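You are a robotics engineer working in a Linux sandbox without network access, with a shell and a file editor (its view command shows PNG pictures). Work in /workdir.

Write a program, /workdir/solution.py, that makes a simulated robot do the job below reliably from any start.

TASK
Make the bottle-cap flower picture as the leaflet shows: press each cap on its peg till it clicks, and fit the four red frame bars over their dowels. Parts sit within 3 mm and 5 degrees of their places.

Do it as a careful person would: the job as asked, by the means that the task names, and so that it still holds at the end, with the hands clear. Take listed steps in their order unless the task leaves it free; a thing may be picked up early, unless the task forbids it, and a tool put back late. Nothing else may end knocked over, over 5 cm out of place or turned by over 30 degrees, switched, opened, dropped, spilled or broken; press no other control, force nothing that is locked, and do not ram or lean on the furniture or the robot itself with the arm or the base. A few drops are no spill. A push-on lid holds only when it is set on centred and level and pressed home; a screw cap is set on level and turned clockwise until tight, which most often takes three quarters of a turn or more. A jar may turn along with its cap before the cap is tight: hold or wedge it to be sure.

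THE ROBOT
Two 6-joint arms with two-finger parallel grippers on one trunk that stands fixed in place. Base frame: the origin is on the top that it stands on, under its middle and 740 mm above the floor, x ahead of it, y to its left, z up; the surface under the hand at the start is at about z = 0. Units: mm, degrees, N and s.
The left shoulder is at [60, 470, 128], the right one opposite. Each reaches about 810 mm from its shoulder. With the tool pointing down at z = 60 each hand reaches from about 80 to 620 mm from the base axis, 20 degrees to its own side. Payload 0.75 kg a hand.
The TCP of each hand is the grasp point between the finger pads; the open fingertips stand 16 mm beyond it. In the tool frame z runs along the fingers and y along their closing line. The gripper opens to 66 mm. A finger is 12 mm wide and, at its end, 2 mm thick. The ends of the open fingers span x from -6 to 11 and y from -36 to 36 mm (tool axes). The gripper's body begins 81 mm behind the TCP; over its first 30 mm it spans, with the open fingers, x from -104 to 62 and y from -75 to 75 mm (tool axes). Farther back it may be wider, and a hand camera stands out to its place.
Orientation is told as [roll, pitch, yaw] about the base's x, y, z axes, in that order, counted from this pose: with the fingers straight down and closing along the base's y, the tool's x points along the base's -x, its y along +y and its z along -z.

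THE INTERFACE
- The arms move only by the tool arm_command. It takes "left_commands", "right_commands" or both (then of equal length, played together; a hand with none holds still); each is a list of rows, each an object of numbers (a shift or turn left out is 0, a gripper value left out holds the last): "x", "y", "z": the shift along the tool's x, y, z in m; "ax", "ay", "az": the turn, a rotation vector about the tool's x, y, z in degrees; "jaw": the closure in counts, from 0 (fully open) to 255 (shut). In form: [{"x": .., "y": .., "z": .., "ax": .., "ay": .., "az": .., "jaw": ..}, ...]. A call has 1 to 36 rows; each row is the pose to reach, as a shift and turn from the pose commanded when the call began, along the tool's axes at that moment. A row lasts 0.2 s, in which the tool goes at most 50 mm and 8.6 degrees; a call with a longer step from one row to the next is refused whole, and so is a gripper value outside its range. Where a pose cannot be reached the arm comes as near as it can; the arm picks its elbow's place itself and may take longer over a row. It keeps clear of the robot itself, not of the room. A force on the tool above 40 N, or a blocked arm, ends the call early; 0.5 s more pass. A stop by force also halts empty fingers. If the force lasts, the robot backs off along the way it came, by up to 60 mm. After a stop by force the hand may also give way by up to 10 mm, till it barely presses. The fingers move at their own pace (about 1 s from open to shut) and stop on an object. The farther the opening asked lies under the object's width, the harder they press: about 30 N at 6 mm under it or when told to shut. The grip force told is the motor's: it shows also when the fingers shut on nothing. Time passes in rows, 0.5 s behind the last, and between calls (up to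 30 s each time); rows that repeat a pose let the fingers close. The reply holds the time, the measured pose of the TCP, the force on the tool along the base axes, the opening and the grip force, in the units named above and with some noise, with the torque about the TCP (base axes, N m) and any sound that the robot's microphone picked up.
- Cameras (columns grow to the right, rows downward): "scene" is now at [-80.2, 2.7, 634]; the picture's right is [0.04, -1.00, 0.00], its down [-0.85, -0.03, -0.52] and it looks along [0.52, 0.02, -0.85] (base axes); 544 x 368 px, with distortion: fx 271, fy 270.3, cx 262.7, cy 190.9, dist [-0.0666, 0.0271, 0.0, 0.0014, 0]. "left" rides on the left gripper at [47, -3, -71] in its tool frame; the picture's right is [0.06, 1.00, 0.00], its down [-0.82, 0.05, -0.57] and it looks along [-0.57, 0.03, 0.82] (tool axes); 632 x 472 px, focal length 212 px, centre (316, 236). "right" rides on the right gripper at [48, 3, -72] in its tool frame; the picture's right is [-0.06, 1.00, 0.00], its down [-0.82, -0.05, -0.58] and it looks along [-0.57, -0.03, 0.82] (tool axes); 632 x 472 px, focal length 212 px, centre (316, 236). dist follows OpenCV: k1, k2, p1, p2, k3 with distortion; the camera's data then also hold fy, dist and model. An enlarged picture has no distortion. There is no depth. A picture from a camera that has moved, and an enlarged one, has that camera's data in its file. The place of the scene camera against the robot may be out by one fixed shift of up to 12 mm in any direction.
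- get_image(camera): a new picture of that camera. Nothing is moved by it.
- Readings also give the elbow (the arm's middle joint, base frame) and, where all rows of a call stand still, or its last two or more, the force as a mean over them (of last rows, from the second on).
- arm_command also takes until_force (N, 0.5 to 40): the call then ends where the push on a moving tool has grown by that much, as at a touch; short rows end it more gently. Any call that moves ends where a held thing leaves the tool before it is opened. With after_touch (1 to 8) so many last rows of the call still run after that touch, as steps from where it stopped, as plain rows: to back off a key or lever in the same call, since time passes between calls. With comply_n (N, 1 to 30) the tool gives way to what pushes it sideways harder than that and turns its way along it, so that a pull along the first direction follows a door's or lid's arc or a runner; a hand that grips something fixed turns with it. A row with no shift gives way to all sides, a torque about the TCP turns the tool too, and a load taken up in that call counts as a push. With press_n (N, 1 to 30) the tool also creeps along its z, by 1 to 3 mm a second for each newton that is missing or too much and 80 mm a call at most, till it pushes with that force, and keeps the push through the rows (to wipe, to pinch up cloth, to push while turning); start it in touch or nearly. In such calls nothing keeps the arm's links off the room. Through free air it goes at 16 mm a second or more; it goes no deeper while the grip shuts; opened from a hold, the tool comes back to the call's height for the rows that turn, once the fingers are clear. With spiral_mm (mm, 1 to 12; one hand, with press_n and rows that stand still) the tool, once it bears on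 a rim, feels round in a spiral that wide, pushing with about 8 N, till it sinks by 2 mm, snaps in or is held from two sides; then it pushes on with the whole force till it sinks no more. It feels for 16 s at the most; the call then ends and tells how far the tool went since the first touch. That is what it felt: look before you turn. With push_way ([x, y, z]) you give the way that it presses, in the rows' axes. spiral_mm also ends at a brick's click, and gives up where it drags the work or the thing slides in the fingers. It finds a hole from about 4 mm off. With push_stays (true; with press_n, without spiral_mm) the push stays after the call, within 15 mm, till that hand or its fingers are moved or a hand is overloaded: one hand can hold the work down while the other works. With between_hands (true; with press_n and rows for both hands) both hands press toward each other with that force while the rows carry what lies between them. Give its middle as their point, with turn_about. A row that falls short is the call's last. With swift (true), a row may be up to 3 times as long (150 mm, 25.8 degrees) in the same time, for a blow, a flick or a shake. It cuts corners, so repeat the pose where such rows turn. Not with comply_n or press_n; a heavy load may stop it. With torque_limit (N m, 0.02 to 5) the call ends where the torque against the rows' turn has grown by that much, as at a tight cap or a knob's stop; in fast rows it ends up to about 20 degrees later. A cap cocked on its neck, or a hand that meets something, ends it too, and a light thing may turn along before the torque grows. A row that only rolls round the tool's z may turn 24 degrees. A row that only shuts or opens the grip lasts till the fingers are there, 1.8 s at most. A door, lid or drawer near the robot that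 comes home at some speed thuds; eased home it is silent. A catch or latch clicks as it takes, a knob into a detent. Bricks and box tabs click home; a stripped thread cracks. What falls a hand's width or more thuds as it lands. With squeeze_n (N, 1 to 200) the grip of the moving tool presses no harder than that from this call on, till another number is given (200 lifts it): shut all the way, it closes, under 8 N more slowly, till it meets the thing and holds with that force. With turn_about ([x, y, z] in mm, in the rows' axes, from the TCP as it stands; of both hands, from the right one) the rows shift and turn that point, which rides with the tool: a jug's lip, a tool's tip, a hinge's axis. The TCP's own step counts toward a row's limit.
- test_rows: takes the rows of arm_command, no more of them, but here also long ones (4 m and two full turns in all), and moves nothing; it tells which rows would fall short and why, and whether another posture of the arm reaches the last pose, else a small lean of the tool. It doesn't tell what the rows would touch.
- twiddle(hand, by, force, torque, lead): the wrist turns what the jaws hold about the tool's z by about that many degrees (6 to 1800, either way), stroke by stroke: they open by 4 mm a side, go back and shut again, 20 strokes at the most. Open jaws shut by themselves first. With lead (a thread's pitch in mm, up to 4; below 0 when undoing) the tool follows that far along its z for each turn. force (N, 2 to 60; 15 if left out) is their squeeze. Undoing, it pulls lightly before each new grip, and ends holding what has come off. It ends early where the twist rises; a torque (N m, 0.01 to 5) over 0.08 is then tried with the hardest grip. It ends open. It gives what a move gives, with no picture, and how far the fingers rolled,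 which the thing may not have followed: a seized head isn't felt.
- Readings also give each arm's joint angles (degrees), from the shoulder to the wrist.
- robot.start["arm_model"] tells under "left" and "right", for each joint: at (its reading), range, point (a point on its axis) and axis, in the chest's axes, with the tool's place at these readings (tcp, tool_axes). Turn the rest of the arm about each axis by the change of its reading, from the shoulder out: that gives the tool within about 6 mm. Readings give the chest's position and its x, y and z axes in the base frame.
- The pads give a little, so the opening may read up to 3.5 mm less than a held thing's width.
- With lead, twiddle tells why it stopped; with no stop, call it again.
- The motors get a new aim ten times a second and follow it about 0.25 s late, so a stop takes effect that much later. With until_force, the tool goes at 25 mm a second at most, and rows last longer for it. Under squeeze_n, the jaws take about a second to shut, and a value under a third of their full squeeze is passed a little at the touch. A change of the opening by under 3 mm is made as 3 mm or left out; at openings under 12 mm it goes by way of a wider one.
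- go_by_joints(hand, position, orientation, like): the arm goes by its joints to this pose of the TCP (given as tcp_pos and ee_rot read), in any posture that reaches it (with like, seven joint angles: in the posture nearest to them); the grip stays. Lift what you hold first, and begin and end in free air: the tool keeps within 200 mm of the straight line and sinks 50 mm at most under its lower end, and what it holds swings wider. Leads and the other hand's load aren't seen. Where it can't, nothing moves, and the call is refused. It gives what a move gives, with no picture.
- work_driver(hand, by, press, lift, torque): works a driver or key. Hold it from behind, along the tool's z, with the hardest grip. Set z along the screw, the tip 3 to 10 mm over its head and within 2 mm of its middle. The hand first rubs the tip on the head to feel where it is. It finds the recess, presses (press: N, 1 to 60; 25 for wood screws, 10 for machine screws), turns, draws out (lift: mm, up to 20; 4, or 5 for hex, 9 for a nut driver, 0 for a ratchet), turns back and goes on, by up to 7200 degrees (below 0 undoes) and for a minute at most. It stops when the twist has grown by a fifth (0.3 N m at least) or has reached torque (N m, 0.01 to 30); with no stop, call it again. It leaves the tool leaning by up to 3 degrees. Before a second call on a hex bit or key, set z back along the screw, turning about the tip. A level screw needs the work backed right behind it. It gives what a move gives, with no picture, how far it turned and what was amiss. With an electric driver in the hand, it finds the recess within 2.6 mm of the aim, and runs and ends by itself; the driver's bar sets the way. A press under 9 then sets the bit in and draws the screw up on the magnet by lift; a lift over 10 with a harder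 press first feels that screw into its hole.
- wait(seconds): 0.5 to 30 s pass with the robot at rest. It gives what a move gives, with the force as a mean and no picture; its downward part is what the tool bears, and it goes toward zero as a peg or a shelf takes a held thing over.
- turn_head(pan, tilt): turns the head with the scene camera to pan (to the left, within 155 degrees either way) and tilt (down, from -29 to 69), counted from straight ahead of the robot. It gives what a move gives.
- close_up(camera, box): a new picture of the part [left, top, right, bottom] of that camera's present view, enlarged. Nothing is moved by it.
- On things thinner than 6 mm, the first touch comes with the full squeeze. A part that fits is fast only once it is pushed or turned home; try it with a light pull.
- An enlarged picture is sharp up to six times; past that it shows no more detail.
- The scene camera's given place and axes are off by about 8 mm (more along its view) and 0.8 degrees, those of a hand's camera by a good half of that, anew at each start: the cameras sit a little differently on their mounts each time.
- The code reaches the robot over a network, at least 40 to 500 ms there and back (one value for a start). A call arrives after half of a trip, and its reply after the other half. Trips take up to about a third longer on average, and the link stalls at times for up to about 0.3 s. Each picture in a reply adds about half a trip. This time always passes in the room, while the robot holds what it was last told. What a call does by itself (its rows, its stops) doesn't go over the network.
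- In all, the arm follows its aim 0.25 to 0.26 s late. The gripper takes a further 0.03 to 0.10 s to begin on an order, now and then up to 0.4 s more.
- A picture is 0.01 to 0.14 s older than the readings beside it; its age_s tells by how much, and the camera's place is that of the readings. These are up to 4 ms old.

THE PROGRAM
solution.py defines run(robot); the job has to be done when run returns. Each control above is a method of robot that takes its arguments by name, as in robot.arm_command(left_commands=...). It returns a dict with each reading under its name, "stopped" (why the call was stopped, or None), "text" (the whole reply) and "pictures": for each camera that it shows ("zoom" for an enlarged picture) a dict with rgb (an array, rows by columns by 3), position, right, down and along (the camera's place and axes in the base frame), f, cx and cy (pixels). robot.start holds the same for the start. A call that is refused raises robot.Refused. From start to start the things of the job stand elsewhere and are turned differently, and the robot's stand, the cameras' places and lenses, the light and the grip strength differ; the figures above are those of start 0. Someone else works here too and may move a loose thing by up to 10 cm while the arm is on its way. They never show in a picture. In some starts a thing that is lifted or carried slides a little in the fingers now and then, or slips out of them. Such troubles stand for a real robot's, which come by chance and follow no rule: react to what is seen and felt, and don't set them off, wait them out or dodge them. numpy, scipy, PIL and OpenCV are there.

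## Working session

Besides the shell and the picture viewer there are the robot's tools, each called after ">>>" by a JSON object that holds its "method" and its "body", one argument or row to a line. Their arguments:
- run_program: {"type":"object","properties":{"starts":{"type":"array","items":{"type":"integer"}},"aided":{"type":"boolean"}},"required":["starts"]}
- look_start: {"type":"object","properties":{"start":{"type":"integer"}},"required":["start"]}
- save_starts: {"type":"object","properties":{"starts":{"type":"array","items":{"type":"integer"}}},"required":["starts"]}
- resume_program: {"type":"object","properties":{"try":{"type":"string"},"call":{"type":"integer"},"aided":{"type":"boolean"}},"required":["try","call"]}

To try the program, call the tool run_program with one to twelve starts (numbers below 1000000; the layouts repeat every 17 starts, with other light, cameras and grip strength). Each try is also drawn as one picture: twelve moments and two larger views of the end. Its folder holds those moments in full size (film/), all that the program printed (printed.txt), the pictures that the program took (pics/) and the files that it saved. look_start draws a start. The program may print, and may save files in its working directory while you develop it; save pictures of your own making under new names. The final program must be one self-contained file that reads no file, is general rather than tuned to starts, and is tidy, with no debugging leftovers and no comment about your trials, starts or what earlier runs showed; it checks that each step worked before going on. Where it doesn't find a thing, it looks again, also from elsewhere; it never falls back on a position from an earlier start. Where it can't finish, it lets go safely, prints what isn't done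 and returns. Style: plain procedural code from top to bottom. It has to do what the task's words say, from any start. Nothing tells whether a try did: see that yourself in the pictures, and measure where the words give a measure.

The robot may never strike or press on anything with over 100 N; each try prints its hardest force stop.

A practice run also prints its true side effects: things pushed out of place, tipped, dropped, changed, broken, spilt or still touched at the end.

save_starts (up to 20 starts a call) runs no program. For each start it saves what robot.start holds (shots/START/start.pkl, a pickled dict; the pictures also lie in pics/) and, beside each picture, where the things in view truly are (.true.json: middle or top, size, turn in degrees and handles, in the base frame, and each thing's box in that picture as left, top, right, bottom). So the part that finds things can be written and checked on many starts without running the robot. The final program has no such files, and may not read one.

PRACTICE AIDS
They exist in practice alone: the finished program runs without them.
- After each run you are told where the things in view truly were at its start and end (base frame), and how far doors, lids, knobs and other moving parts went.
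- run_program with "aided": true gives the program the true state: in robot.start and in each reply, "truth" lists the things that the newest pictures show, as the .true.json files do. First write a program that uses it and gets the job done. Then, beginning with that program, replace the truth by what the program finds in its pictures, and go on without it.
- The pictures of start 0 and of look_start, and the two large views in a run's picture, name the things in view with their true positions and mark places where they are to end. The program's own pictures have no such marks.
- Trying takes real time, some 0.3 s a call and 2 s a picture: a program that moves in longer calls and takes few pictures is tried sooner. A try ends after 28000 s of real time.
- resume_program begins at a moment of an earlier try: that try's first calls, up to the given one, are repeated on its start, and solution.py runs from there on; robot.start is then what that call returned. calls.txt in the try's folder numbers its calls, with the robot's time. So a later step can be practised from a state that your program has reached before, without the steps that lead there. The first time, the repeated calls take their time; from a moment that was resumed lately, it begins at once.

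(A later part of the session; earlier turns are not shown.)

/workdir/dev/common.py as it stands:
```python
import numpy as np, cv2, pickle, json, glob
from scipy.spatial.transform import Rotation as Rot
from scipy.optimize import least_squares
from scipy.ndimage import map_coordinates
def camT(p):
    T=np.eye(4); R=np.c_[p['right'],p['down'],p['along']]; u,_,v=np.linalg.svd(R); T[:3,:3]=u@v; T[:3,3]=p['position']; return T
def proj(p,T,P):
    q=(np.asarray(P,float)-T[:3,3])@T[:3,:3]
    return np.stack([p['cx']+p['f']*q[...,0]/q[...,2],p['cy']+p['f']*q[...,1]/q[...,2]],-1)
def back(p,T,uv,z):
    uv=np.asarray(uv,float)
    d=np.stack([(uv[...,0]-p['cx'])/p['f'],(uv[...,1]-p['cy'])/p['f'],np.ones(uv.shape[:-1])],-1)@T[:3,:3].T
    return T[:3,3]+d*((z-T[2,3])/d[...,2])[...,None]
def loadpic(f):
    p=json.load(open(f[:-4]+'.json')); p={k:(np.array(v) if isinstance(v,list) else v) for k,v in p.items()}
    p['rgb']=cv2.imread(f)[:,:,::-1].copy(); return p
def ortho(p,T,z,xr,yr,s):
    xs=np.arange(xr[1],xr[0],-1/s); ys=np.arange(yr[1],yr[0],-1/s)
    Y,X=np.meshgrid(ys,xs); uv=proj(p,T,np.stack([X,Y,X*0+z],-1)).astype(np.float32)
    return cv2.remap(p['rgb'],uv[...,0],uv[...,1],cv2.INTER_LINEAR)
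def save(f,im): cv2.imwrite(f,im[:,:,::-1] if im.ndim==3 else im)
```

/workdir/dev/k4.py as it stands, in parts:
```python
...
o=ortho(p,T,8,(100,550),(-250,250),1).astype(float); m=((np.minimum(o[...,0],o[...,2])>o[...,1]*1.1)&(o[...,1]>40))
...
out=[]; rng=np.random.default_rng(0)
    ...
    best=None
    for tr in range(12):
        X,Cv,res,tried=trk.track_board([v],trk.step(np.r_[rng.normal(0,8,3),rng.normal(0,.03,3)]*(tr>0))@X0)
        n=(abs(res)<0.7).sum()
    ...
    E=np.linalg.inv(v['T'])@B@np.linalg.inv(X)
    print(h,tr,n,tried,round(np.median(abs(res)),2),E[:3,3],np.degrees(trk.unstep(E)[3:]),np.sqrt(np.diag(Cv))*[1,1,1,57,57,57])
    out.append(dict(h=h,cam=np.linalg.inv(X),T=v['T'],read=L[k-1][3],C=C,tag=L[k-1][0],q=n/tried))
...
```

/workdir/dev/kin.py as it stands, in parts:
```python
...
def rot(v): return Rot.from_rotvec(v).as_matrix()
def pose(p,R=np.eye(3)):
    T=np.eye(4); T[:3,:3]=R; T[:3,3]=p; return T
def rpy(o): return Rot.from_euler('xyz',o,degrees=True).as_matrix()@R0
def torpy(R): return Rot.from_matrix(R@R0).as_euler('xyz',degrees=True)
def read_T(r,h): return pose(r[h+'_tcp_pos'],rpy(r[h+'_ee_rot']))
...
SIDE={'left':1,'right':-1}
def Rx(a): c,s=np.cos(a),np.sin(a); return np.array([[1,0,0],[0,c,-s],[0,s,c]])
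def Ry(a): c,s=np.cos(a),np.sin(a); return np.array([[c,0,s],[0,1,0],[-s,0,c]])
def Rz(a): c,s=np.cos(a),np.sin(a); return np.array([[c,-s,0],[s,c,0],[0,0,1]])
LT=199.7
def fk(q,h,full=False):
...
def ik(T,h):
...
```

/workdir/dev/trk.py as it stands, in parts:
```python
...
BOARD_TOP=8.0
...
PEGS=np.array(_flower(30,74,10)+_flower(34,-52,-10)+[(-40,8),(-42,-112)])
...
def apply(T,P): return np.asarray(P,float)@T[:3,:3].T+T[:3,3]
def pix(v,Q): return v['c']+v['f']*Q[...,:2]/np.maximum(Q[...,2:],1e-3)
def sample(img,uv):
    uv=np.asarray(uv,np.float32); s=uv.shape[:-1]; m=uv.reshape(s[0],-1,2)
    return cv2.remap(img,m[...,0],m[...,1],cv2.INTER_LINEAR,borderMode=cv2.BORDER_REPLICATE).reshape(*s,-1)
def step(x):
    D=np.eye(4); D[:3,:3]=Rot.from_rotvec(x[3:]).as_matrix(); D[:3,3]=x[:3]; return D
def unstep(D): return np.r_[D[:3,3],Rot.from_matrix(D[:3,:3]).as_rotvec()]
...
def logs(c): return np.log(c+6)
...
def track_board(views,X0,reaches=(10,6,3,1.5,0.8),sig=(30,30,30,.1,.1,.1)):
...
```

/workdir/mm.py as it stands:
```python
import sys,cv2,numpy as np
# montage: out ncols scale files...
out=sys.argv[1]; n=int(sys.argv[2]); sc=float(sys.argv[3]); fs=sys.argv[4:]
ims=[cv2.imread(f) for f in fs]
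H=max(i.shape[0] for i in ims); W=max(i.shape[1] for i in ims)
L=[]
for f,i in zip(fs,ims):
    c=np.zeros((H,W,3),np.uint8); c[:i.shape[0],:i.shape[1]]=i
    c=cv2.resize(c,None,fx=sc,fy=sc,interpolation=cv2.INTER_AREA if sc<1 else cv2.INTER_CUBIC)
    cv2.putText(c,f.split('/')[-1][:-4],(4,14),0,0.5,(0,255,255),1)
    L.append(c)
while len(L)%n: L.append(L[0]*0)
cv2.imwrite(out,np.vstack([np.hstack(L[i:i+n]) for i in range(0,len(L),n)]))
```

```bash
cd /workdir/dev; cat >> trk.py <<'E'
def flat_view(v,T,centre,half,mm,z):
    g=np.arange(-half,half+0.1,mm); x,y=np.meshgrid(centre[0]+g,centre[1]+g,indexing='ij')
    Q=apply(np.linalg.inv(T),np.stack([x,y,x*0+z],-1)); uv=pix(v,Q); H,W=v['img'].shape[:2]
    seen=(Q[...,2]>10)&(uv.min(-1)>0)&(uv[...,0]<W-1)&(uv[...,1]<H-1)
    return sample(v['img'],uv),seen
def board_guesses(v,T,centre,half=260,yaws=np.arange(-16,17,4),keep=4):
    mm=3; img,seen=flat_view(v,T,centre,half,mm,BOARD_TOP); l=logs(img)
    purple=(l[...,0]-l[...,1]>0.07)&(l[...,2]-l[...,1]>0.12)&seen&(img.max(2)>45)
    m=cv2.GaussianBlur(purple.astype(np.float32),(0,0),1.2); g=np.arange(-44,45)*mm; x,y=np.meshgrid(g,g,indexing='ij'); out=[]
    for a in np.radians(yaws):
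        C=PEGS@np.array([[np.cos(a),np.sin(a)],[-np.sin(a),np.cos(a)]])
        d=np.hypot(x[...,None]-C[:,0],y[...,None]-C[:,1]).min(2); t=((d<RING_R)&(d>12)).astype(np.float32); t-=0.6*((d>RING_R)&(d<RING_R+15))+0.3*(d<10)
        s=cv2.filter2D(m,-1,t,borderType=cv2.BORDER_CONSTANT); i,j=np.unravel_index(s.argmax(),s.shape)
        B=np.eye(4); B[:3,:3]=Rot.from_rotvec([0,0,a]).as_matrix(); B[:2,3]=np.array(centre[:2])-half+mm*np.array([i,j]); out.append((s.max(),B))
    return [B for _,B in sorted(out,key=lambda o:-o[0])[:keep]]
E
python3 - <<'E'
s=open('k4.py').read()
s=s.replace("""    for tr in range(12):
        X,Cv,res,tried=trk.track_board([v],trk.step(np.r_[rng.normal(0,8,3),rng.normal(0,.03,3)]*(tr>0))@X0)""","""    G=trk.board_guesses(v,v['T'],B[:2,3])
    for tr in range(24):
        X,Cv,res,tried=trk.track_board([v],trk.step(np.r_[rng.normal(0,4,3),rng.normal(0,.03,3)]*(tr>3))@np.linalg.inv(v['T'])@G[tr%4])""")
s=s.replace("    print(h,tr,n","    if n<0.5*tried or tr>0: print(h,tr,n")
open('k4.py','w').write(s)
E
time python3 k4.py ../runs/005_start1
cat > k5.py <<'E'
from common import *; from kin import *; import trk, sys
np.set_printoptions(suppress=True,linewidth=200,precision=2)
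B,D=pickle.load(open(sys.argv[1]+'/trk.pkl','rb'))
def mount(h):
    return pose([47.5,-3*SIDE[h],-72],rot(np.radians([-28.05,-26.45,83.6] if h=='left' else [-26.9,-28.5,90.2])))
def torque(q,h):
    T,p,ax=fk(q,h,True); g=np.array([0,0,-1.])
    ms=[(2,0.8,p[1]*.3+p[2]*.7),(3,0.75,(p[2]+p[3])/2),(6,0.9,T[:3,3]-110*T[:3,2]-10*T[:3,0])]
    return np.array([sum(m*9.81e-3*np.cross(c-p[j],g)@ax[j] for k,m,c in ms if j<k) for j in range(6)])
for h in SIDE:
    d=[x for x in D if x['h']==h and x['q']>0.45]
    if not d: continue
    for x in d:
        x['qr']=ik(x['T']@np.linalg.inv(mount(h)),h); x['qr2']=ik(read_T(x['read'],h),h); x['tau']=torque(x['qr2'],h)
    def model(th,x,key):
        q=x[key]+th[:6]+th[6:12]*x['tau']
        return np.linalg.inv(pose([th[18],th[19],th[21]],Rz(th[20])))@fk(q,h)@mount(h)@trk.step(th[12:18])
    sig=np.r_[np.radians([.01]+[3]*5),np.radians([0,1,1,3,3,3])+1e-6,[5]*3,np.radians([.6]*3),100,100,1,5]; th0=np.zeros(22); th0[18:20]=B[:2,3]
    for key in ('qr','qr2'):
        f=lambda th:np.r_[np.concatenate([trk.unstep(np.linalg.inv(model(th,x,key))@x['cam'])/[.5,.5,.5,.003,.003,.003] for x in d]),(th-th0)/sig]
        r=least_squares(f,th0,x_scale=sig); th=r.x
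        R=r.fun[:-22].reshape(-1,6)*[.5,.5,.5,.003*57.3,.003*57.3,.003*57.3]
        print(h,key,len(d),'off',np.degrees(th[:6]),'comp',np.degrees(th[6:12]),'cam',th[12:15],np.degrees(th[15:18]),'B',th[18:20],np.degrees(th[20]).round(2),th[21].round(1),'rms',R.std(0))
    Bi=pose([th[18],th[19],th[21]],Rz(th[20]))
    for x in d:
        qt=ik(Bi@x['cam']@np.linalg.inv(mount(h)@trk.step(th[12:18])),h)
        if qt is None: continue
        print('  ',x['tag'],'true-read',np.degrees(qt-x['qr2']),'tau',x['tau'],'read-cmd',np.degrees(x['qr2']-ik(x['C'],h)))
E
python3 k5.py ../runs/005_start1
```

```text
[358. -27.   0.]
right 4 548 795 0.13 [-14.86  10.63  10.99] [-2.76 -3.31 -8.95] [0.09 0.18 0.09 0.05 0.02 0.02]
right 23 302 694 0.11 [-14.92   7.86  11.67] [-4.69 -1.46 -9.13] [0.13 0.13 0.07 0.04 0.05 0.03]
left 23 453 854 0.09 [ 1.81 12.18 16.79] [-1.75 -1.51 -4.78] [0.08 0.07 0.07 0.02 0.03 0.02]
left qr 20 off [-0.    0.44 -0.79  4.32 -0.47  1.6 ] comp [ 0.   -0.02 -0.03  0.06  0.12  0.33] cam [-0.66 -0.63  7.21] [0.25 0.29 0.13] B [338.45 -26.75] -1.31 6.7 rms [0.19 0.22 0.29 0.05 0.05 0.11]
left qr2 20 off [-0.    0.49 -0.66  4.33 -0.44  1.49] comp [-0.   -0.02 -0.08  0.08  0.07  0.21] cam [-0.56 -1.07  7.63] [0.22 0.32 0.16] B [337.79 -26.43] -1.36 6.1 rms [0.22 0.27 0.29 0.06 0.05 0.12]
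   wait true-read [-0.03 -0.78  1.44  4.41 -1.67  1.59] tau [ 0.    9.59  3.53 -0.1  -0.06  0.01] read-cmd [-0.22  0.47  1.3  -0.25 -0.72  0.04]
   wait true-read [ 0.03  0.3  -1.01  4.28 -0.35  1.51] tau [ 0.    9.06  3.75 -0.1   0.04  0.01] read-cmd [-0.31  2.33  0.45  0.11  0.54  0.43]
   wait true-read [ 0.03  0.23 -0.84  4.34 -0.52  1.6 ] tau [ 0.    9.3   3.57  0.05 -0.19  0.  ] read-cmd [-0.21  0.51  0.89  0.27 -0.22  0.09]
   wait true-read [-0.1   0.39 -1.03  4.46 -0.37  1.36] tau [ 0.    8.51  3.79 -0.14  0.03  0.01] read-cmd [-0.04  1.96  0.24 -0.45 -0.01 -0.26]
   wait true-read [-0.03  0.46 -1.07  4.46 -0.38  1.61] tau [ 0.    9.14  3.62 -0.09 -0.1   0.01] read-cmd [ 0.09  0.62  0.78 -0.05 -0.03 -0.47]
   wait true-read [-0.05  0.35 -1.11  4.3  -0.34  1.48] tau [ 0.    9.12  3.63  0.16 -0.12 -0.02] read-cmd [ 0.2   1.45 -0.22  0.14  0.4  -0.37]
   wait true-read [ 0.01  0.33 -0.99  4.31 -0.37  1.48] tau [ 0.    8.51  3.54 -0.17 -0.08  0.02] read-cmd [ 0.11  2.08 -0.03 -0.3   0.06  0.44]
   wait true-read [-0.05  0.4  -1.07  4.45 -0.36  1.44] tau [ 0.    8.87  3.55 -0.08 -0.19 -0.02] read-cmd [-0.31  0.66  0.67 -0.21  0.13 -0.39]
   wait true-read [ 0.05  0.35 -0.94  4.21 -0.47  1.41] tau [ 0.    7.67  3.61 -0.21 -0.05  0.02] read-cmd [-0.4   1.94 -0.04 -0.31  0.26  0.58]
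   wait true-read [-0.02  0.39 -0.94  4.38 -0.44  1.4 ] tau [ 0.    7.46  3.72 -0.06  0.01  0.01] read-cmd [ 0.09  1.74  0.96 -0.07 -0.14  0.53]
   wait true-read [ 0.01  0.38 -0.94  4.3  -0.54  1.46] tau [ 0.    6.6   3.73  0.09  0.08 -0.01] read-cmd [-0.42  1.61  0.09  0.46  0.28  0.17]
   wait true-read [ 0.03  0.26 -0.86  4.25 -0.49  1.54] tau [ 0.    8.16  3.81 -0.1   0.2   0.01] read-cmd [-0.14  0.54  0.79 -0.22  0.31 -0.56]
   wait true-read [ 0.02  0.38 -0.99  4.26 -0.45  1.44] tau [ 0.    7.82  3.46 -0.13 -0.11  0.01] read-cmd [ 0.28  0.68  0.34 -0.25  0.04 -0.41]
   wait true-read [ 0.03  0.32 -0.86  4.3  -0.54  1.48] tau [0.   8.26 3.8  0.   0.06 0.  ] read-cmd [ 0.2   0.42  1.03  0.14 -0.01 -0.41]
   wait true-read [-0.04  0.27 -0.83  4.36 -0.49  1.41] tau [ 0.    8.59  3.59 -0.13 -0.16 -0.02] read-cmd [-0.25  0.47  0.88 -0.49 -0.14 -0.38]
   wait true-read [ 0.02  0.32 -0.89  4.29 -0.46  1.45] tau [ 0.    8.04  3.62 -0.02 -0.    0.  ] read-cmd [ 0.19  1.82  0.26 -0.   -0.07  0.47]
   wait true-read [-0.    0.46 -1.23  4.41 -0.19  1.47] tau [ 0.    8.61  3.66  0.13 -0.07 -0.  ] read-cmd [-0.27  0.42  1.1   0.   -0.24 -0.41]
   wait true-read [-0.02  0.36 -1.01  4.39 -0.37  1.49] tau [ 0.    8.82  3.86  0.02  0.12 -0.  ] read-cmd [ 0.34  1.63  0.52 -0.1   0.31  0.16]
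   wait true-read [-0.03  0.29 -0.87  4.38 -0.51  1.41] tau [ 0.    7.99  3.57 -0.01 -0.06  0.  ] read-cmd [ 0.28  2.08 -0.18  0.23  0.19  0.21]
   wait true-read [ 0.04  0.35 -1.    4.3  -0.38  1.53] tau [ 0.    8.52  3.65 -0.1   0.    0.01] read-cmd [ 0.25  0.53  0.86 -0.1   0.06 -0.38]
right qr 32 off [ 0.    1.8  -1.37 -7.66  2.15 -2.11] comp [-0.   -0.07  0.1  -0.49  0.65  0.14] cam [-2.95  2.8  -6.92] [ 0.19  0.06 -0.02] B [359.   -30.81] -2.7 5.3 rms [0.77 0.67 0.5  0.13 0.11 0.14]
right qr2 32 off [ 0.    1.88 -1.81 -7.66  2.12 -2.09] comp [ 0.   -0.09  0.25 -0.4   0.57 -0.36] cam [-3.13  2.65 -6.57] [ 0.2   0.05 -0.02] B [359.08 -30.75] -2.67 5.4 rms [0.69 0.6  0.53 0.12 0.11 0.16]
   tri true-read [ 0.03  1.11 -0.88 -7.75  2.16 -2.1 ] tau [ 0.    8.31  3.73  0.01  0.07 -0.  ] read-cmd [-0.08  0.58  0.35 -0.01  0.07  0.32]
   tri true-read [-0.04  1.15 -0.95 -7.66  2.23 -2.16] tau [0.   8.31 3.69 0.   0.05 0.  ] read-cmd [-0.39  0.37  0.55  0.05 -0.21 -0.1 ]
   tri true-read [-0.03  1.17 -0.95 -7.71  2.22 -2.09] tau [ 0.    8.33  3.65 -0.01  0.03  0.  ] read-cmd [-0.43  0.4   0.18  0.13 -0.17 -0.36]
   tri true-read [-0.02  1.12 -0.92 -7.72  2.21 -2.1 ] tau [0.   8.34 3.65 0.   0.03 0.  ] read-cmd [-0.02  1.2   0.82  0.    0.2   0.16]
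   tri true-read [ 0.03  1.16 -1.03 -7.75  2.32 -2.05] tau [ 0.    8.36  3.68  0.01  0.05 -0.  ] read-cmd [0.31 1.89 0.9  0.16 0.1  0.27]
   tri true-read [ 0.02  1.13 -0.94 -7.75  2.16 -2.1 ] tau [ 0.    8.36  3.72  0.01  0.07 -0.  ] read-cmd [0.42 2.14 0.87 0.09 0.18 0.2 ]
   tri true-read [ 0.04  1.1  -0.86 -7.83  2.09 -2.04] tau [ 0.    8.34  3.77  0.02  0.1  -0.  ] read-cmd [0.36 2.07 0.81 0.03 0.18 0.17]
   tri true-read [ 0.02  1.16 -0.96 -7.75  2.31 -2.1 ] tau [ 0.    8.32  3.76  0.01  0.09 -0.  ] read-cmd [-0.04  1.18  0.45 -0.05 -0.24 -0.12]
   tri true-read [-0.02  1.11 -0.8  -7.72  2.1  -2.15] tau [ 0.    8.3   3.74  0.01  0.08 -0.  ] read-cmd [-0.39  0.52  0.51 -0.05 -0.32 -0.58]
   tri true-read [-0.01  1.09 -0.86 -7.7   2.21 -2.07] tau [0.   8.33 3.7  0.   0.05 0.  ] read-cmd [-0.35  0.54  0.03 -0.17  0.06 -0.22]
   tri true-read [-0.04  1.19 -0.85 -7.52  2.19 -2.07] tau [ 0.    8.33  3.65 -0.    0.03  0.  ] read-cmd [-0.22  0.33  0.38 -0.18 -0.27 -0.29]
   wait true-read [ 0.13  1.01 -0.84 -7.72  1.92 -1.88] tau [ 0.    7.81  3.69 -0.19 -0.    0.02] read-cmd [ 0.09  1.78  0.32 -0.14 -0.34 -0.61]
   wait true-read [ 0.05  1.21 -0.76 -7.61  1.91 -2.08] tau [ 0.    7.3   3.53 -0.08 -0.16  0.  ] read-cmd [ 0.    1.8   0.07  0.09 -0.15  0.17]
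   wait true-read [-0.08  1.22 -0.67 -7.71  2.06 -2.19] tau [0.   6.35 3.75 0.15 0.16 0.01] read-cmd [-0.23  1.57  0.15  0.06  0.07 -0.36]
   wait true-read [ 0.03  1.19 -1.11 -7.64  2.11 -2.  ] tau [ 0.    7.86  3.7  -0.16 -0.02  0.  ] read-cmd [ 0.03  0.36  1.16 -0.3  -0.2  -0.23]
   wait true-read [-0.04  1.29 -1.16 -7.49  2.23 -2.13] tau [ 0.    7.97  3.54 -0.01 -0.18 -0.02] read-cmd [ 0.    0.56  0.81  0.05 -0.06 -0.28]
   wait true-read [-0.1   1.18 -0.97 -7.89  2.35 -2.07] tau [0.   7.87 3.69 0.05 0.2  0.02] read-cmd [-0.23  0.58  0.71  0.14  0.57 -0.31]
   wait true-read [ 0.02  1.49 -1.72 -7.48  2.59 -2.07] tau [ 0.    9.07  3.6   0.06 -0.15 -0.01] read-cmd [ 0.29  0.6   0.84 -0.02 -0.05  0.44]
   wait true-read [-0.06  1.03 -0.73 -7.63  2.03 -2.19] tau [ 0.    8.68  3.78 -0.02  0.06 -0.  ] read-cmd [-0.27  2.16 -0.06  0.18  0.23  0.27]
   wait true-read [-0.01  1.34 -1.38 -7.72  2.51 -2.17] tau [ 0.    8.86  3.77  0.06  0.05 -0.01] read-cmd [ 0.16  0.64  0.95  0.15 -0.09 -0.35]
   wait true-read [-0.02  1.27 -1.29 -7.51  2.19 -1.94] tau [ 0.    8.51  3.58 -0.15 -0.13 -0.01] read-cmd [ 0.31  1.96  0.26 -0.45 -0.12 -0.28]
   wait true-read [ 0.06  1.22 -1.12 -7.46  2.14 -2.13] tau [ 0.    8.22  3.55 -0.09 -0.2   0.02] read-cmd [-0.23  1.97  0.96 -0.1  -0.26  0.39]
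   wait true-read [ 0.02  1.08 -0.74 -7.72  2.   -2.04] tau [ 0.    7.73  3.82 -0.15  0.1   0.01] read-cmd [-0.18  1.97  0.08 -0.19  0.04 -0.25]
   wait true-read [-0.07 -3.1   7.28 -7.38 -2.25 -1.57] tau [ 0.    9.77  3.56 -0.06 -0.12 -0.01] read-cmd [ 0.01 -0.09  2.72 -0.02 -0.84 -0.56]
   wait true-read [-0.05  1.38 -0.87 -7.63  2.2  -2.12] tau [ 0.    7.9   3.73 -0.12 -0.02 -0.  ] read-cmd [-0.33  1.97 -0.18 -0.11  0.05 -0.42]
   wait true-read [ 0.08  1.18 -0.86 -7.62  2.11 -2.2 ] tau [ 0.    7.88  3.68  0.21 -0.06 -0.02] read-cmd [ 0.25  0.41  1.13  0.19 -0.26  0.34]
   wait true-read [ 0.1   1.04 -0.53 -7.75  1.91 -2.08] tau [0.   6.62 3.78 0.14 0.12 0.01] read-cmd [ 0.2   1.79 -0.04  0.27  0.31 -0.65]
   wait true-read [ 0.03  1.02 -0.41 -7.8   1.89 -2.02] tau [ 0.    6.96  3.66  0.06  0.09 -0.01] read-cmd [-0.36  0.36  0.38  0.3  -0.2   0.25]
   wait true-read [-0.04  1.29 -1.01 -7.6   2.22 -2.25] tau [ 0.    8.04  3.78  0.06  0.04 -0.01] read-cmd [ 0.15  0.38  1.2   0.17 -0.22 -0.57]
   wait true-read [-0.01  1.13 -1.06 -7.44  2.18 -2.1 ] tau [ 0.    8.57  3.61 -0.12 -0.12  0.02] read-cmd [-0.22  0.57  0.89 -0.17 -0.12  0.39]
   wait true-read [ 0.04  1.15 -0.74 -7.62  1.82 -2.04] tau [ 0.    6.95  3.66 -0.2  -0.03  0.02] read-cmd [-0.19  1.58  0.35 -0.09 -0.19 -0.4 ]
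   wait true-read [ 0.03  1.18 -0.84 -7.72  2.15 -2.22] tau [ 0.    8.59  3.79  0.2   0.05 -0.02] read-cmd [-0.25  0.59  0.82  0.17 -0.16  0.25]
real	0m8.002s
user	0m7.997s
sys	0m0.142s
```

```bash
cd /workdir/dev; cat > k6.py <<'E'
from common import *; from kin import *; import trk, sys
np.set_printoptions(suppress=True,linewidth=200,precision=2)
B,D=pickle.load(open(sys.argv[1]+'/trk.pkl','rb'))
def mount(h):
    return pose([47.5,-3*SIDE[h],-72],rot(np.radians([-28.05,-26.45,83.6] if h=='left' else [-26.9,-28.5,90.2])))
def torque(q,h):
    T,p,ax=fk(q,h,True); g=np.array([0,0,-1.])
    ms=[(2,0.8,p[1]*.3+p[2]*.7),(3,0.75,(p[2]+p[3])/2),(6,0.9,T[:3,3]-110*T[:3,2]-10*T[:3,0])]
    return np.array([sum(m*9.81e-3*np.cross(c-p[j],g)@ax[j] for k,m,c in ms if j<k) for j in range(6)])
def fk2(q,h,E):
    s=-SIDE[h]; S=trk.step
    T=pose([60,-470.*s,128.0])@S(E[0])@pose([0,0,0],Rz(s*q[0]))@S(E[1])@pose([0,0,0],Ry(q[1]))@pose([59.55,0,300])@S(E[2])@pose([0,0,0],Ry(q[2]-np.pi/2))@pose([300,0,0])@S(E[3])@pose([0,0,0],Rx(s*q[3]))@S(E[4])@pose([0,0,0],Ry(q[4]))@S(E[5])@pose([0,0,0],Rx(s*q[5]))
    return T@pose([LT,0,0],Ry(np.pi/2))
for h in SIDE:
    d=[x for x in D if x['h']==h and x['q']>0.45]
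    for x in d:
        x['q']=ik(x['T']@np.linalg.inv(mount(h)),h); x['tau']=torque(x['q'],h)
    def model(th,x):
        q=x['q']+th[:6]+th[6:12]*x['tau']
        return np.linalg.inv(pose([th[18],th[19],th[21]],Rz(th[20])))@fk2(q,h,th[22:].reshape(6,6))@mount(h)@trk.step(th[12:18])
    base=np.r_[np.radians([.01]+[5]*5),np.radians([0,1,1,3,3,3])+1e-6,[5]*3,np.radians([.6]*3),100,100,1,5]
    for name,ex in [('none',np.zeros(36))]+[(f'E{j}t',np.eye(6)[j][:,None]*[5,5,5,0,0,0]) for j in range(1,6)]+[(f'E{j}r',np.eye(6)[j][:,None]*[0,0,0,.03,.03,.03]) for j in range(6)]+[('all',np.ones((6,1))*[3,3,3,.01,.01,.01])]:
        sig=np.r_[base,ex.ravel()]; on=sig>0; th0=np.zeros(58); th0[18:20]=B[:2,3]
        def full(z): th=th0.copy(); th[on]+=z*sig[on]; return th
        f=lambda z:np.r_[np.concatenate([trk.unstep(np.linalg.inv(model(full(z),x))@x['cam'])/[.2,.2,.2,.001,.001,.001] for x in d]),z]
        r=least_squares(f,np.zeros(on.sum()),max_nfev=6); th=full(r.x)
        R=r.fun[:-on.sum()].reshape(-1,6)*[.2,.2,.2,.0573,.0573,.0573]
        e=(th[22:].reshape(6,6)*[1,1,1,57.3,57.3,57.3]).ravel()[ex.ravel()>0]
        print(h,name,int(r.cost),'off',np.degrees(th[1:6]),'comp',np.degrees(th[7:12]),'z',th[21].round(1),'rms',R.std(0),e if name!='all' else '\n'+str(e.reshape(6,6)))
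E
python3 k6.py ../runs/005_start1
```

```text
left none 98 off [ 0.32 -0.76  4.33 -0.43  1.63] comp [-0.01 -0.03  0.09  0.11  0.6 ] z 7.2 rms [0.19 0.22 0.3  0.05 0.05 0.11] []
left E1t 96 off [ 0.45 -0.83  4.33 -0.45  1.63] comp [-0.02 -0.03  0.1   0.06  0.49] z 3.6 rms [0.18 0.2  0.3  0.05 0.05 0.11] [-1.35 -0.13 -3.6 ]
left E2t 95 off [ 0.07 -0.47  4.33 -0.44  1.62] comp [ 0.01 -0.09  0.1   0.2   0.56] z 6.8 rms [0.18 0.21 0.3  0.04 0.05 0.11] [-0.12 -0.18 -1.13]
left E3t 90 off [ 0.54 -0.69  4.33 -0.49  1.61] comp [-0.03 -0.04  0.1   0.02  0.28] z 7.8 rms [0.18 0.21 0.23 0.05 0.05 0.11] [-1.3  -0.16  0.38]
left E4t 88 off [ 0.58 -0.97  4.34 -0.46  1.67] comp [-0.04  0.02  0.08 -0.01  0.37] z 7.4 rms [0.16 0.2  0.21 0.05 0.05 0.12] [-1.3   0.74  0.06]
left E5t 93 off [ 0.41 -0.49  4.34 -0.43  1.68] comp [-0.01 -0.13  0.1   0.22  0.51] z 7.1 rms [0.17 0.18 0.29 0.05 0.05 0.12] [ 3.03  0.66 -1.06]
left E0r 64 off [ 0.65 -0.95  4.02 -0.41  1.66] comp [-0.01  0.02  0.27  0.14  1.81] z 7.1 rms [0.17 0.22 0.24 0.04 0.04 0.07] [-0.5   0.06  0.05]
left E1r 76 off [ 0.3  -0.86  3.94 -0.42  1.71] comp [-0.01 -0.01  0.1   0.1   1.81] z 7.3 rms [0.17 0.19 0.32 0.05 0.05 0.07] [-0.41  0.04  0.05]
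left E2r 89 off [ 0.34 -0.72  4.22 -0.43  1.72] comp [-0.01 -0.02  0.08  0.1   1.  ] z 7.3 rms [0.22 0.24 0.3  0.05 0.05 0.09] [-0.04 -0.09 -0.14]
left E3r 97 off [ 0.26 -0.68  3.87 -0.44  1.58] comp [-0.01 -0.06  0.08  0.14  0.52] z 7.7 rms [0.18 0.22 0.31 0.04 0.05 0.11] [-0.46  0.08  0.08]
left E4r 96 off [ 0.28 -0.71  3.87 -0.35  1.54] comp [-0.01 -0.05  0.08  0.14  0.69] z 7.4 rms [0.19 0.22 0.31 0.04 0.05 0.11] [-0.46 -0.04  0.11]
left E5r 79 off [ 0.31 -0.76  3.98 -0.34  1.45] comp [-0.01 -0.04  0.08  0.17  2.29] z 7.4 rms [0.18 0.21 0.31 0.04 0.06 0.07] [-0.17 -0.04 -0.37]
left all 34 off [ 0.47 -0.05  3.79 -0.3   1.5 ] comp [ 0.01 -0.23  0.32  0.33  2.63] z 4.7 rms [0.13 0.18 0.15 0.03 0.04 0.05] 
[[ 0.02 -0.   -1.7  -0.5  -0.06  0.  ]
 [ 2.54  0.24 -1.7  -0.07  0.01  0.  ]
 [-0.32  0.24 -1.78 -0.15 -0.   -0.  ]
 [-0.97  0.25  0.37 -0.05  0.07  0.25]
 [-0.97  0.13 -0.73 -0.05 -0.    0.05]
 [ 1.43  0.13 -0.72 -0.02 -0.   -0.08]]
right none 741 off [ 1.74 -1.45 -7.67  2.07 -2.23] comp [-0.06  0.14 -0.42  0.56  0.11] z 5.2 rms [0.78 0.69 0.5  0.12 0.1  0.13] []
right E1t 603 off [ 2.43 -1.98 -7.7   1.98 -2.61] comp [-0.1   0.19 -0.07  0.08 -0.68] z 2.0 rms [0.58 0.73 0.47 0.09 0.1  0.12] [-6.57  7.16 -2.03]
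right E2t 639 off [ 1.19 -0.96 -7.68  1.99 -2.55] comp [-0.01  0.06 -0.13  0.43 -0.79] z 2.9 rms [0.64 0.73 0.52 0.08 0.08 0.13] [-0.17  7.21 -2.93]
right E3t 573 off [ 1.72 -0.77 -7.68  1.54 -2.53] comp [-0.08  0.13 -0.23  0.27 -2.64] z 10.4 rms [0.62 0.69 0.47 0.09 0.09 0.11] [-3.17  6.82  6.12]
right E4t 637 off [ 1.95 -0.45 -7.7   1.85 -2.38] comp [-0.09 -0.07 -0.34  0.56 -0.7 ] z 6.1 rms [0.69 0.7  0.43 0.11 0.1  0.11] [-3.25  2.65  1.97]
right E5t 643 off [ 2.08  1.39 -7.7   2.01 -2.43] comp [-0.07 -0.7  -0.15  0.96  0.1 ] z 4.6 rms [0.66 0.73 0.43 0.1  0.1  0.13] [-3.9   2.21 -3.47]
right E0r 648 off [ 1.56 -0.71 -7.16  1.94 -2.27] comp [-0.06 -0.06 -0.43  0.4  -1.98] z 4.1 rms [0.71 0.64 0.35 0.11 0.1  0.16] [-0.54 -0.27  0.01]
right E1r 710 off [ 1.65 -1.55 -7.23  1.98 -2.29] comp [-0.07  0.18 -0.35  0.41 -1.63] z 4.3 rms [0.71 0.66 0.5  0.12 0.1  0.15] [-0.45  0.2   0.01]
right E2r 736 off [ 1.75 -1.32 -7.65  2.06 -2.31] comp [-0.06  0.15 -0.41  0.51 -0.01] z 5.1 rms [0.78 0.66 0.5  0.12 0.1  0.14] [ 0.09 -0.15 -0.17]
right E3r 588 off [ 1.37 -1.34 -6.78  1.41 -2.52] comp [-0.04 -0.02 -0.21  0.55 -2.77] z 9.9 rms [0.69 0.6  0.56 0.06 0.09 0.12] [-0.8   1.34 -0.55]
right E4r 683 off [ 1.91 -1.53 -6.82  1.78 -2.58] comp [-0.07  0.16 -0.18  0.56  0.19] z 4.2 rms [0.76 0.63 0.52 0.09 0.1  0.13] [-0.81  0.21 -0.49]
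right E5r 727 off [ 1.68 -1.42 -7.93  1.95 -2.  ] comp [-0.06  0.11 -0.41  0.6   1.84] z 5.9 rms [0.78 0.68 0.5  0.11 0.11 0.12] [-0.24  0.23  0.28]
right all 411 off [ 1.61  0.71 -7.41  1.4  -2.62] comp [-0.04 -0.49  0.07  0.51 -1.59] z 6.0 rms [0.58 0.62 0.21 0.06 0.06 0.11] 
[[ 0.    0.01 -2.15 -0.38 -0.55  0.  ]
 [ 0.87  0.91 -2.14  0.37  0.02  0.  ]
 [-0.17  0.89 -1.17  0.29  0.01 -0.01]
 [-1.5   0.89  3.85 -0.1   0.74 -0.35]
 [-1.55 -0.3  -1.13 -0.1   0.02 -0.25]
 [-2.48 -0.3  -1.91 -0.03  0.02  0.07]]
```

```bash
cd /workdir/dev; cat > k7.py <<'E'
exec(open('k6.py').read().split('for h in SIDE:')[0])
for h in ['right']:
    d=[x for x in D if x['h']==h and x['q']>0.45]
    for x in d:
        x['q']=ik(x['T']@np.linalg.inv(mount(h)),h); x['tau']=torque(x['q'],h)
    def model(th,x):
        q=x['q']+th[:6]+th[6:12]*x['tau']
        return np.linalg.inv(pose([th[18],th[19],th[21]],Rz(th[20])))@fk2(q,h,th[22:].reshape(6,6))@mount(h)@trk.step(th[12:18])
    base=np.r_[np.radians([.01]+[5]*5),np.radians([0,1,1,3,3,3])+1e-6,[5]*3,np.radians([.6]*3),100,100,1,5]
    for name,ex in [('all',np.ones((6,1))*[3,3,3,.01,.01,.01])]:
        sig=np.r_[base,ex.ravel()]; on=sig>0; th0=np.zeros(58); th0[18:20]=B[:2,3]
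        def full(z): th=th0.copy(); th[on]+=z*sig[on]; return th
        f=lambda z:np.r_[np.concatenate([trk.unstep(model(full(z),x)@np.linalg.inv(x['cam']@pose([0,0,0])))*[0,0,0,1,1,1]/.001+np.r_[(model(full(z),x)-x['cam'])[:3,3]/.2,0,0,0] for x in d]),z]
        r=least_squares(f,np.zeros(on.sum()),max_nfev=12,loss='soft_l1'); th=full(r.x)
        R=r.fun[:-on.sum()].reshape(-1,6)*[.2,.2,.2,.0573,.0573,.0573]
        for x,e in zip(d,R): print(x['tag'],x['read']['t'],e,np.degrees(x['q']).round(0),np.degrees(x['q']-ik(read_T(x['read'],h),h)))
E
python3 k7.py ../runs/005_start1
```

```text
tri 14.4 [-0.09  0.47 -0.28 -1.81 -1.63  0.02] [55. 32. 71. -0. 78.  5.] [ 0.01 -0.11  0.24 -0.02 -0.15  0.04]
tri 17.0 [-0.46  0.39 -0.17 -1.86 -1.7   0.1 ] [55. 33. 71.  1. 78.  5.] [-0.01 -0.08  0.18  0.02 -0.08  0.  ]
tri 19.7 [-0.47  0.36 -0.21 -1.9  -1.71  0.16] [55. 34. 72.  1. 79.  5.] [ 0.    0.01  0.09 -0.01 -0.05  0.05]
tri 22.4 [-0.09  0.07 -0.06 -1.88 -1.71  0.12] [55. 34. 72.  0. 79.  5.] [-0.04 -0.06  0.14 -0.02 -0.05  0.04]
tri 24.9 [-0.21  0.13 -0.   -1.84 -1.71  0.08] [55. 34. 71.  0. 78.  5.] [ 0.02 -0.08  0.1  -0.05  0.02  0.11]
tri 27.5 [ 0.1   0.33  0.21 -1.79 -1.66  0.05] [55. 33. 71. -0. 78.  4.] [-0.02 -0.11  0.15 -0.04 -0.11  0.  ]
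tri 30.1 [ 0.16  0.45 -0.17 -1.78 -1.61 -0.04] [54. 32. 70. -1. 77.  4.] [-0.01 -0.16  0.3  -0.12 -0.23  0.11]
tri 32.8 [-0.08  0.59 -0.12 -1.8  -1.6  -0.02] [54. 32. 70. -1. 77.  4.] [-0.   -0.09  0.18 -0.03  0.02  0.05]
tri 35.4 [-0.18  0.67 -0.12 -1.82 -1.64  0.03] [54. 32. 71. -0. 78.  4.] [-0.02 -0.09  0.27 -0.01 -0.18  0.  ]
tri 38.0 [-0.14  0.28 -0.41 -1.86 -1.67  0.08] [55. 33. 71.  0. 79.  5.] [-0.03 -0.1   0.26  0.   -0.1   0.06]
tri 40.7 [-0.39  0.14 -0.23 -1.89 -1.73  0.17] [55. 34. 72.  1. 79.  6.] [-0.02  0.01  0.24  0.16 -0.11  0.07]
wait 143.7 [-0.56  1.35 -2.88 -2.9  -0.7   0.16] [42. 27. 75. 18. 83. 37.] [ 0.   -0.14  0.27 -0.02 -0.11  0.01]
wait 146.9 [-0.46 -2.6  -0.45 -2.42 -2.1   0.12] [57. 23. 77.  8. 97. 18.] [-0.01 -0.13  0.31 -0.04 -0.13  0.01]
wait 150.6 [ 4.8  -1.68 -1.55 -1.37 -1.7  -0.04] [64. 12. 96. -6. 63. 73.] [-0.01 -0.1   0.21 -0.02 -0.1   0.1 ]
wait 154.1 [-0.06  0.05 -4.9  -2.93 -0.8   0.04] [44. 27. 71. 18. 84. 79.] [-0.01 -0.18  0.36  0.01 -0.2  -0.03]
wait 157.2 [ 1.27 -2.68 -3.37 -2.7  -1.79 -0.02] [52. 30. 67.  7. 97. 84.] [-0.01 -0.22  0.42  0.04 -0.22  0.04]
wait 164.0 [ 1.69 -0.09 -1.76 -1.6  -1.26  0.26] [60. 28. 84.  2. 56. 71.] [ 0.   -0.06  0.14 -0.03 -0.07  0.05]
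wait 167.9 [ 0.28  0.97 -0.81 -2.5  -1.99 -0.14] [ 50.  44.  45.  -1. 107.  32.] [-0.03 -0.23  0.46  0.02 -0.21  0.05]
wait 171.9 [-2.   -0.04  1.51 -1.58 -1.66 -0.14] [ 56.  36.  62.  -3.  82. -48.] [-0.01 -0.18  0.36 -0.   -0.26  0.06]
wait 175.6 [-0.1   0.98  0.17 -1.74 -1.82 -0.1 ] [55. 39. 59. -4. 85.  7.] [-0.02 -0.06  0.09 -0.02  0.    0.05]
wait 179.4 [-0.91  0.2  -4.28 -3.12 -0.98  0.18] [43. 37. 62. 18. 93. 78.] [-0.02 -0.2   0.43  0.05 -0.25  0.01]
wait 184.0 [-2.86 -1.17  2.81 -2.44 -1.93 -0.21] [ 50.  33.  59.   2. 107. -40.] [-0.03 -0.13  0.21 -0.   -0.11 -0.02]
wait 187.5 [-1.51 -0.25  0.05 -2.04 -1.37 -0.18] [ 54.  25.  73.   8.  81. -24.] [-0.05 -0.07  0.14 -0.02 -0.05  0.04]
wait 191.6 [ 3.74  7.19  0.05 -2.67 -1.89  0.29] [ 55.  58.  21.  11. 112.  69.] [-0.   -0.51  0.66 -0.06 -0.5  -0.03]
wait 195.4 [ 0.75 -1.93 -3.89 -2.53 -1.38 -0.18] [56. 28. 67. 15. 86. 99.] [ 0.   -0.16  0.6   0.05 -0.12  0.03]
wait 199.2 [ 3.47 -0.75 -0.63 -1.9  -2.19 -0.34] [ 55.  28.  65. -11.  97.  43.] [ 0.01 -0.13  0.29 -0.02 -0.14  0.08]
wait 202.7 [ 5.   -1.06 -2.09 -1.9  -1.33 -0.17] [53. 14. 90. -4. 69. 77.] [ 0.02 -0.14  0.26 -0.01 -0.13  0.04]
wait 207.0 [ 1.31 -1.78  1.09 -1.25 -1.74  0.12] [ 62.  18.  90.  -8.  71. -26.] [-0.02 -0.07  0.14 -0.06 -0.05  0.08]
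wait 210.3 [-0.06 -0.84  0.63 -1.43 -2.12 -0.28] [62. 29. 66. -6. 88. -8.] [-0.04 -0.04  0.11  0.01 -0.07  0.05]
wait 213.7 [-2.82  0.96  1.55 -2.61 -1.51 -0.04] [ 44.  37.  60.   6.  98. -30.] [-0.06 -0.16  0.32  0.02 -0.15 -0.03]
wait 217.3 [-0.76 -1.11 -1.82 -2.69 -1.38  0.07] [52. 18. 83. 17. 86. 23.] [-0.05 -0.1   0.22  0.03 -0.1  -0.01]
wait 220.9 [ 1.32  0.58  1.31 -1.26 -2.09 -0.25] [ 57.  35.  60. -15.  88.  -4.] [-0.05 -0.13  0.32 -0.04 -0.21  0.12]
```

```bash
cd /workdir/dev; python3 - <<'E'
s=open('k7.py').read()
a=s.index("        f=lambda z"); b=s.index("        R=r.fun")
s=s[:a]+"""        def one(z,x):
            M=model(full(z),x); return np.r_[(M-x['cam'])[:3,3]/.2,Rot.from_matrix(M[:3,:3]@x['cam'][:3,:3].T).as_rotvec()/.001]
        f=lambda z:np.r_[np.concatenate([one(z,x) for x in d]),z]
        r=least_squares(f,np.zeros(on.sum()),max_nfev=12); th=full(r.x)
"""+s[b:]
s=s.replace("('all',np.ones((6,1))*[3,3,3,.01,.01,.01])","('none',np.zeros(36))").replace("for x,e in zip(d,R)","for x,e in list(zip(d,R))[8:]").replace(",np.degrees(x['q']-ik(read_T(x['read'],h),h))","")
open('k7.py','w').write(s)
E
python3 k7.py ../runs/005_start1
```

```text
tri 35.4 [-0.22  0.16 -0.12  0.03  0.04 -0.  ] [54. 32. 71. -0. 78.  4.]
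tri 38.0 [-0.11  0.06 -0.47  0.02  0.05  0.  ] [55. 33. 71.  0. 79.  5.]
tri 40.7 [-0.27  0.31 -0.36  0.04  0.02  0.03] [55. 34. 72.  1. 79.  6.]
wait 143.7 [ 0.41 -0.74 -0.56 -0.07  0.28  0.09] [42. 27. 75. 18. 83. 37.]
wait 146.9 [ 0.33 -0.13  0.59 -0.02 -0.03 -0.01] [57. 23. 77.  8. 97. 18.]
wait 150.6 [-0.34  0.85  0.81  0.04 -0.04 -0.08] [64. 12. 96. -6. 63. 73.]
wait 154.1 [-0.42 -0.75 -0.84 -0.05  0.13  0.07] [44. 27. 71. 18. 84. 79.]
wait 157.2 [-0.33 -0.46 -0.45  0.02 -0.17  0.01] [52. 30. 67.  7. 97. 84.]
wait 164.0 [-1.18  0.66 -0.02  0.12  0.12  0.07] [60. 28. 84.  2. 56. 71.]
wait 167.9 [-0.08 -1.2  -0.67 -0.02 -0.2   0.08] [ 50.  44.  45.  -1. 107.  32.]
wait 171.9 [-0.44  0.15 -0.01  0.01 -0.03 -0.04] [ 56.  36.  62.  -3.  82. -48.]
wait 175.6 [-0.43 -0.48 -0.21  0.07 -0.03 -0.02] [55. 39. 59. -4. 85.  7.]
wait 179.4 [-0.66 -0.87 -0.89 -0.02  0.03  0.1 ] [43. 37. 62. 18. 93. 78.]
wait 184.0 [ 0.53 -0.83  0.07 -0.07 -0.13 -0.05] [ 50.  33.  59.   2. 107. -40.]
wait 187.5 [ 0.29 -0.03  0.11 -0.08  0.16 -0.02] [ 54.  25.  73.   8.  81. -24.]
wait 191.6 [ 2.61  3.34  1.9   0.01 -0.25  0.83] [ 55.  58.  21.  11. 112.  69.]
wait 195.4 [-0.88 -0.48  0.55  0.04  0.04  0.01] [56. 28. 67. 15. 86. 99.]
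wait 199.2 [ 0.6  -0.12  0.03 -0.02 -0.18 -0.14] [ 55.  28.  65. -11.  97.  43.]
wait 202.7 [ 0.71  0.45  0.28 -0.09  0.07 -0.1 ] [53. 14. 90. -4. 69. 77.]
wait 207.0 [ 0.55  1.11  0.98 -0.01  0.05 -0.08] [ 62.  18.  90.  -8.  71. -26.]
wait 210.3 [-0.24 -0.01  0.43  0.05 -0.11 -0.11] [62. 29. 66. -6. 88. -8.]
wait 213.7 [ 0.21 -0.77 -0.59 -0.1  -0.07  0.04] [ 44.  37.  60.   6.  98. -30.]
wait 217.3 [ 0.43 -0.17  0.47 -0.1   0.19  0.01] [52. 18. 83. 17. 86. 23.]
wait 220.9 [ 0.31 -0.34  0.29  0.11 -0.15 -0.17] [ 57.  35.  60. -15.  88.  -4.]
```

```bash
cd /workdir/dev; cat > e2.py <<'E'
import pickle
LOG=[]
def run(robot):
    def keep(tag,h,r):
        LOG.append((tag,h,None,dict(r))); return r
    def go(h,p,o):
        r=robot.go_by_joints(hand=h,position=list(map(float,p)),orientation=list(map(float,o))); return keep('go',h,robot.wait(seconds=0.5))
    def jaw(h,j):
        r=keep('jaw',h,robot.arm_command(**{h+'_commands':[dict(jaw=j)]*2})); print(h,j,r[h+'_width'],r[h+'_finger_force'],r['t'])
    keep('start','left',robot.start)
    go('left',[330,400,260],[0,0,0])
    for h,s in (('right',-1),('left',1)):
        go(h,[260,s*60,70],[0,0,0])
        for j in (0,60,120,150,185,255,0):
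            jaw(h,j); keep('fing',h,robot.close_up(camera=h,box=[210,140,421,298]))
        go(h,[330,400*s,260],[0,0,0])
    go('right',[280,-60,130],[0,0,0])
    for p,o in (([250,110,90],[-35,0,-90]),):
        pass
    robot.turn_head(pan=0,tilt=45)
    for yaw,pitch,roll in ((0,-45,0),(90,0,-45),(-90,0,-45)):
        R=Ry(np.radians(40))@rpy([0,0,yaw])
        R=Ry(np.radians(-0))@rpy([0,0,yaw])
        go('right',[150,-60,330],torpy(Ry(np.radians(-40))@R))
        p=keep('scene','right',robot.get_image(camera='scene'))['pictures']['scene']
        d=np.array([150,-60,325])-p['position']; z=d@p['along']; u,v=p['cx']+p['f']*(d@p['right'])/z, p['cy']+p['f']*(d@p['down'])/z
        keep('zs','right',robot.close_up(camera='scene',box=[int(u-48),int(v-38),int(u+48),int(v+27)]))
    go('right',[370,-290,60],[0,0,0]); keep('bar','right',robot.get_image(camera='right')); keep('bar','right',robot.close_up(camera='right',box=[210,0,421,158]))
    go('right',[385,-430,50],[0,0,0]); keep('cap','right',robot.get_image(camera='right')); keep('bar','right',robot.close_up(camera='right',box=[210,80,421,238]))
    pickle.dump(LOG,open('log.pkl','wb'))
E
cat kin.py e2.py > ../solution.py
```

```text
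(no output)
```

>>> {"method": "run_program", "body": {
  "starts": [0]
}}

```text
start 0: the program ran to its end; ended at 61 s after 61 calls; force stops 0; side effects: none; picture: runs/006_start0/film.png
truly, at the start (base frame, mm): long frame bar middle [376.0, 196.0, 7.0], turned -1.0 degrees; long frame bar middle [320.0, -280.0, 7.0], turned -1.0 degrees; short frame bar middle [417.0, 378.0, 7.0], turned 97.0 degrees; short frame bar middle [400.0, -327.0, 7.0], turned -3.0 degrees; yellow bottle cap middle [407.0, -430.0, 7.0], turned -97.0 degrees; yellow bottle cap middle [506.0, 290.0, 7.0], turned -109.0 degrees; violet bottle cap middle [318.0, -427.0, 7.0], turned -2.0 degrees; violet bottle cap middle [222.0, 270.0, 7.0], turned 40.0 degrees; violet bottle cap middle [285.0, 250.0, 7.0], turned -93.0 degrees; violet bottle cap middle [340.0, -499.0, 7.0], turned -58.0 degrees; violet bottle cap middle [117.0, -327.0, 7.0], turned 17.0 degrees; white bottle cap middle [475.0, -222.0, 7.0], turned -1.0 degrees; white bottle cap middle [625.0, -354.0, 7.0], turned 30.0 degrees; white bottle cap middle [344.0, 310.0, 7.0], turned -132.0 degrees; white bottle cap middle [474.0, 479.0, 7.0], turned -78.0 degrees; white bottle cap middle [506.0, 77.0, 7.0], turned 180.0 degrees
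truly, at the end (base frame, mm): long frame bar middle [376.0, 196.0, 7.0], turned -1.0 degrees; long frame bar middle [320.0, -280.0, 7.0], turned -1.0 degrees; short frame bar middle [417.0, 378.0, 7.0], turned 97.0 degrees; short frame bar middle [400.0, -327.0, 7.0], turned -3.0 degrees; yellow bottle cap middle [407.0, -430.0, 7.0], turned -97.0 degrees; yellow bottle cap middle [506.0, 290.0, 7.0], turned -109.0 degrees; violet bottle cap middle [318.0, -427.0, 7.0], turned -2.0 degrees; violet bottle cap middle [222.0, 270.0, 7.0], turned 40.0 degrees; violet bottle cap middle [285.0, 250.0, 7.0], turned -93.0 degrees; violet bottle cap middle [340.0, -499.0, 7.0], turned -58.0 degrees; violet bottle cap middle [117.0, -327.0, 7.0], turned 17.0 degrees; white bottle cap middle [475.0, -222.0, 7.0], turned -1.0 degrees; white bottle cap middle [625.0, -354.0, 7.0], turned 30.0 degrees; white bottle cap middle [344.0, 310.0, 7.0], turned -132.0 degrees; white bottle cap middle [474.0, 479.0, 7.0], turned -78.0 degrees; white bottle cap middle [506.0, 77.0, 7.0], turned 180.0 degrees
right 0 65.9 0.1 6.5
right 60 50.0 0.0 8.0
right 120 35.0 0.1 9.6
right 150 27.0 0.0 11.1
right 185 18.1 0.1 12.5
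right 255 0.0 23.4 14.1
right 0 65.9 0.0 16.2
left 0 65.9 0.1 23.6
left 60 50.0 0.1 25.1
left 120 35.0 0.1 26.7
left 150 27.0 0.1 28.2
left 185 18.1 0.1 29.8
left 255 0.0 24.1 31.3
left 0 65.9 0.0 33.5
```

```bash
cd /workdir; d=$(ls -d runs/* | tail -1); cat $d/printed.txt; f=($(ls $d/pics/*_zoom.png)); echo ${#f[@]}; python3 mm.py v/a.png 3 0.8 ${f[0]} ${f[3]} ${f[4]} ${f[5]} ${f[7]} ${f[10]} ${f[14]} ${f[15]} ${f[16]};  python3 mm.py v/b.png 2 0.9 ${f[17]} ${f[18]} $(ls $d/pics/*_right.png | tail -2)
```

```text
right 0 65.9 0.1 6.5
right 60 50.0 0.0 8.0
right 120 35.0 0.1 9.6
right 150 27.0 0.0 11.1
right 185 18.1 0.1 12.5
right 255 0.0 23.4 14.1
right 0 65.9 0.0 16.2
left 0 65.9 0.1 23.6
left 60 50.0 0.1 25.1
left 120 35.0 0.1 26.7
left 150 27.0 0.1 28.2
left 185 18.1 0.1 29.8
left 255 0.0 24.1 31.3
left 0 65.9 0.0 33.5
19
```

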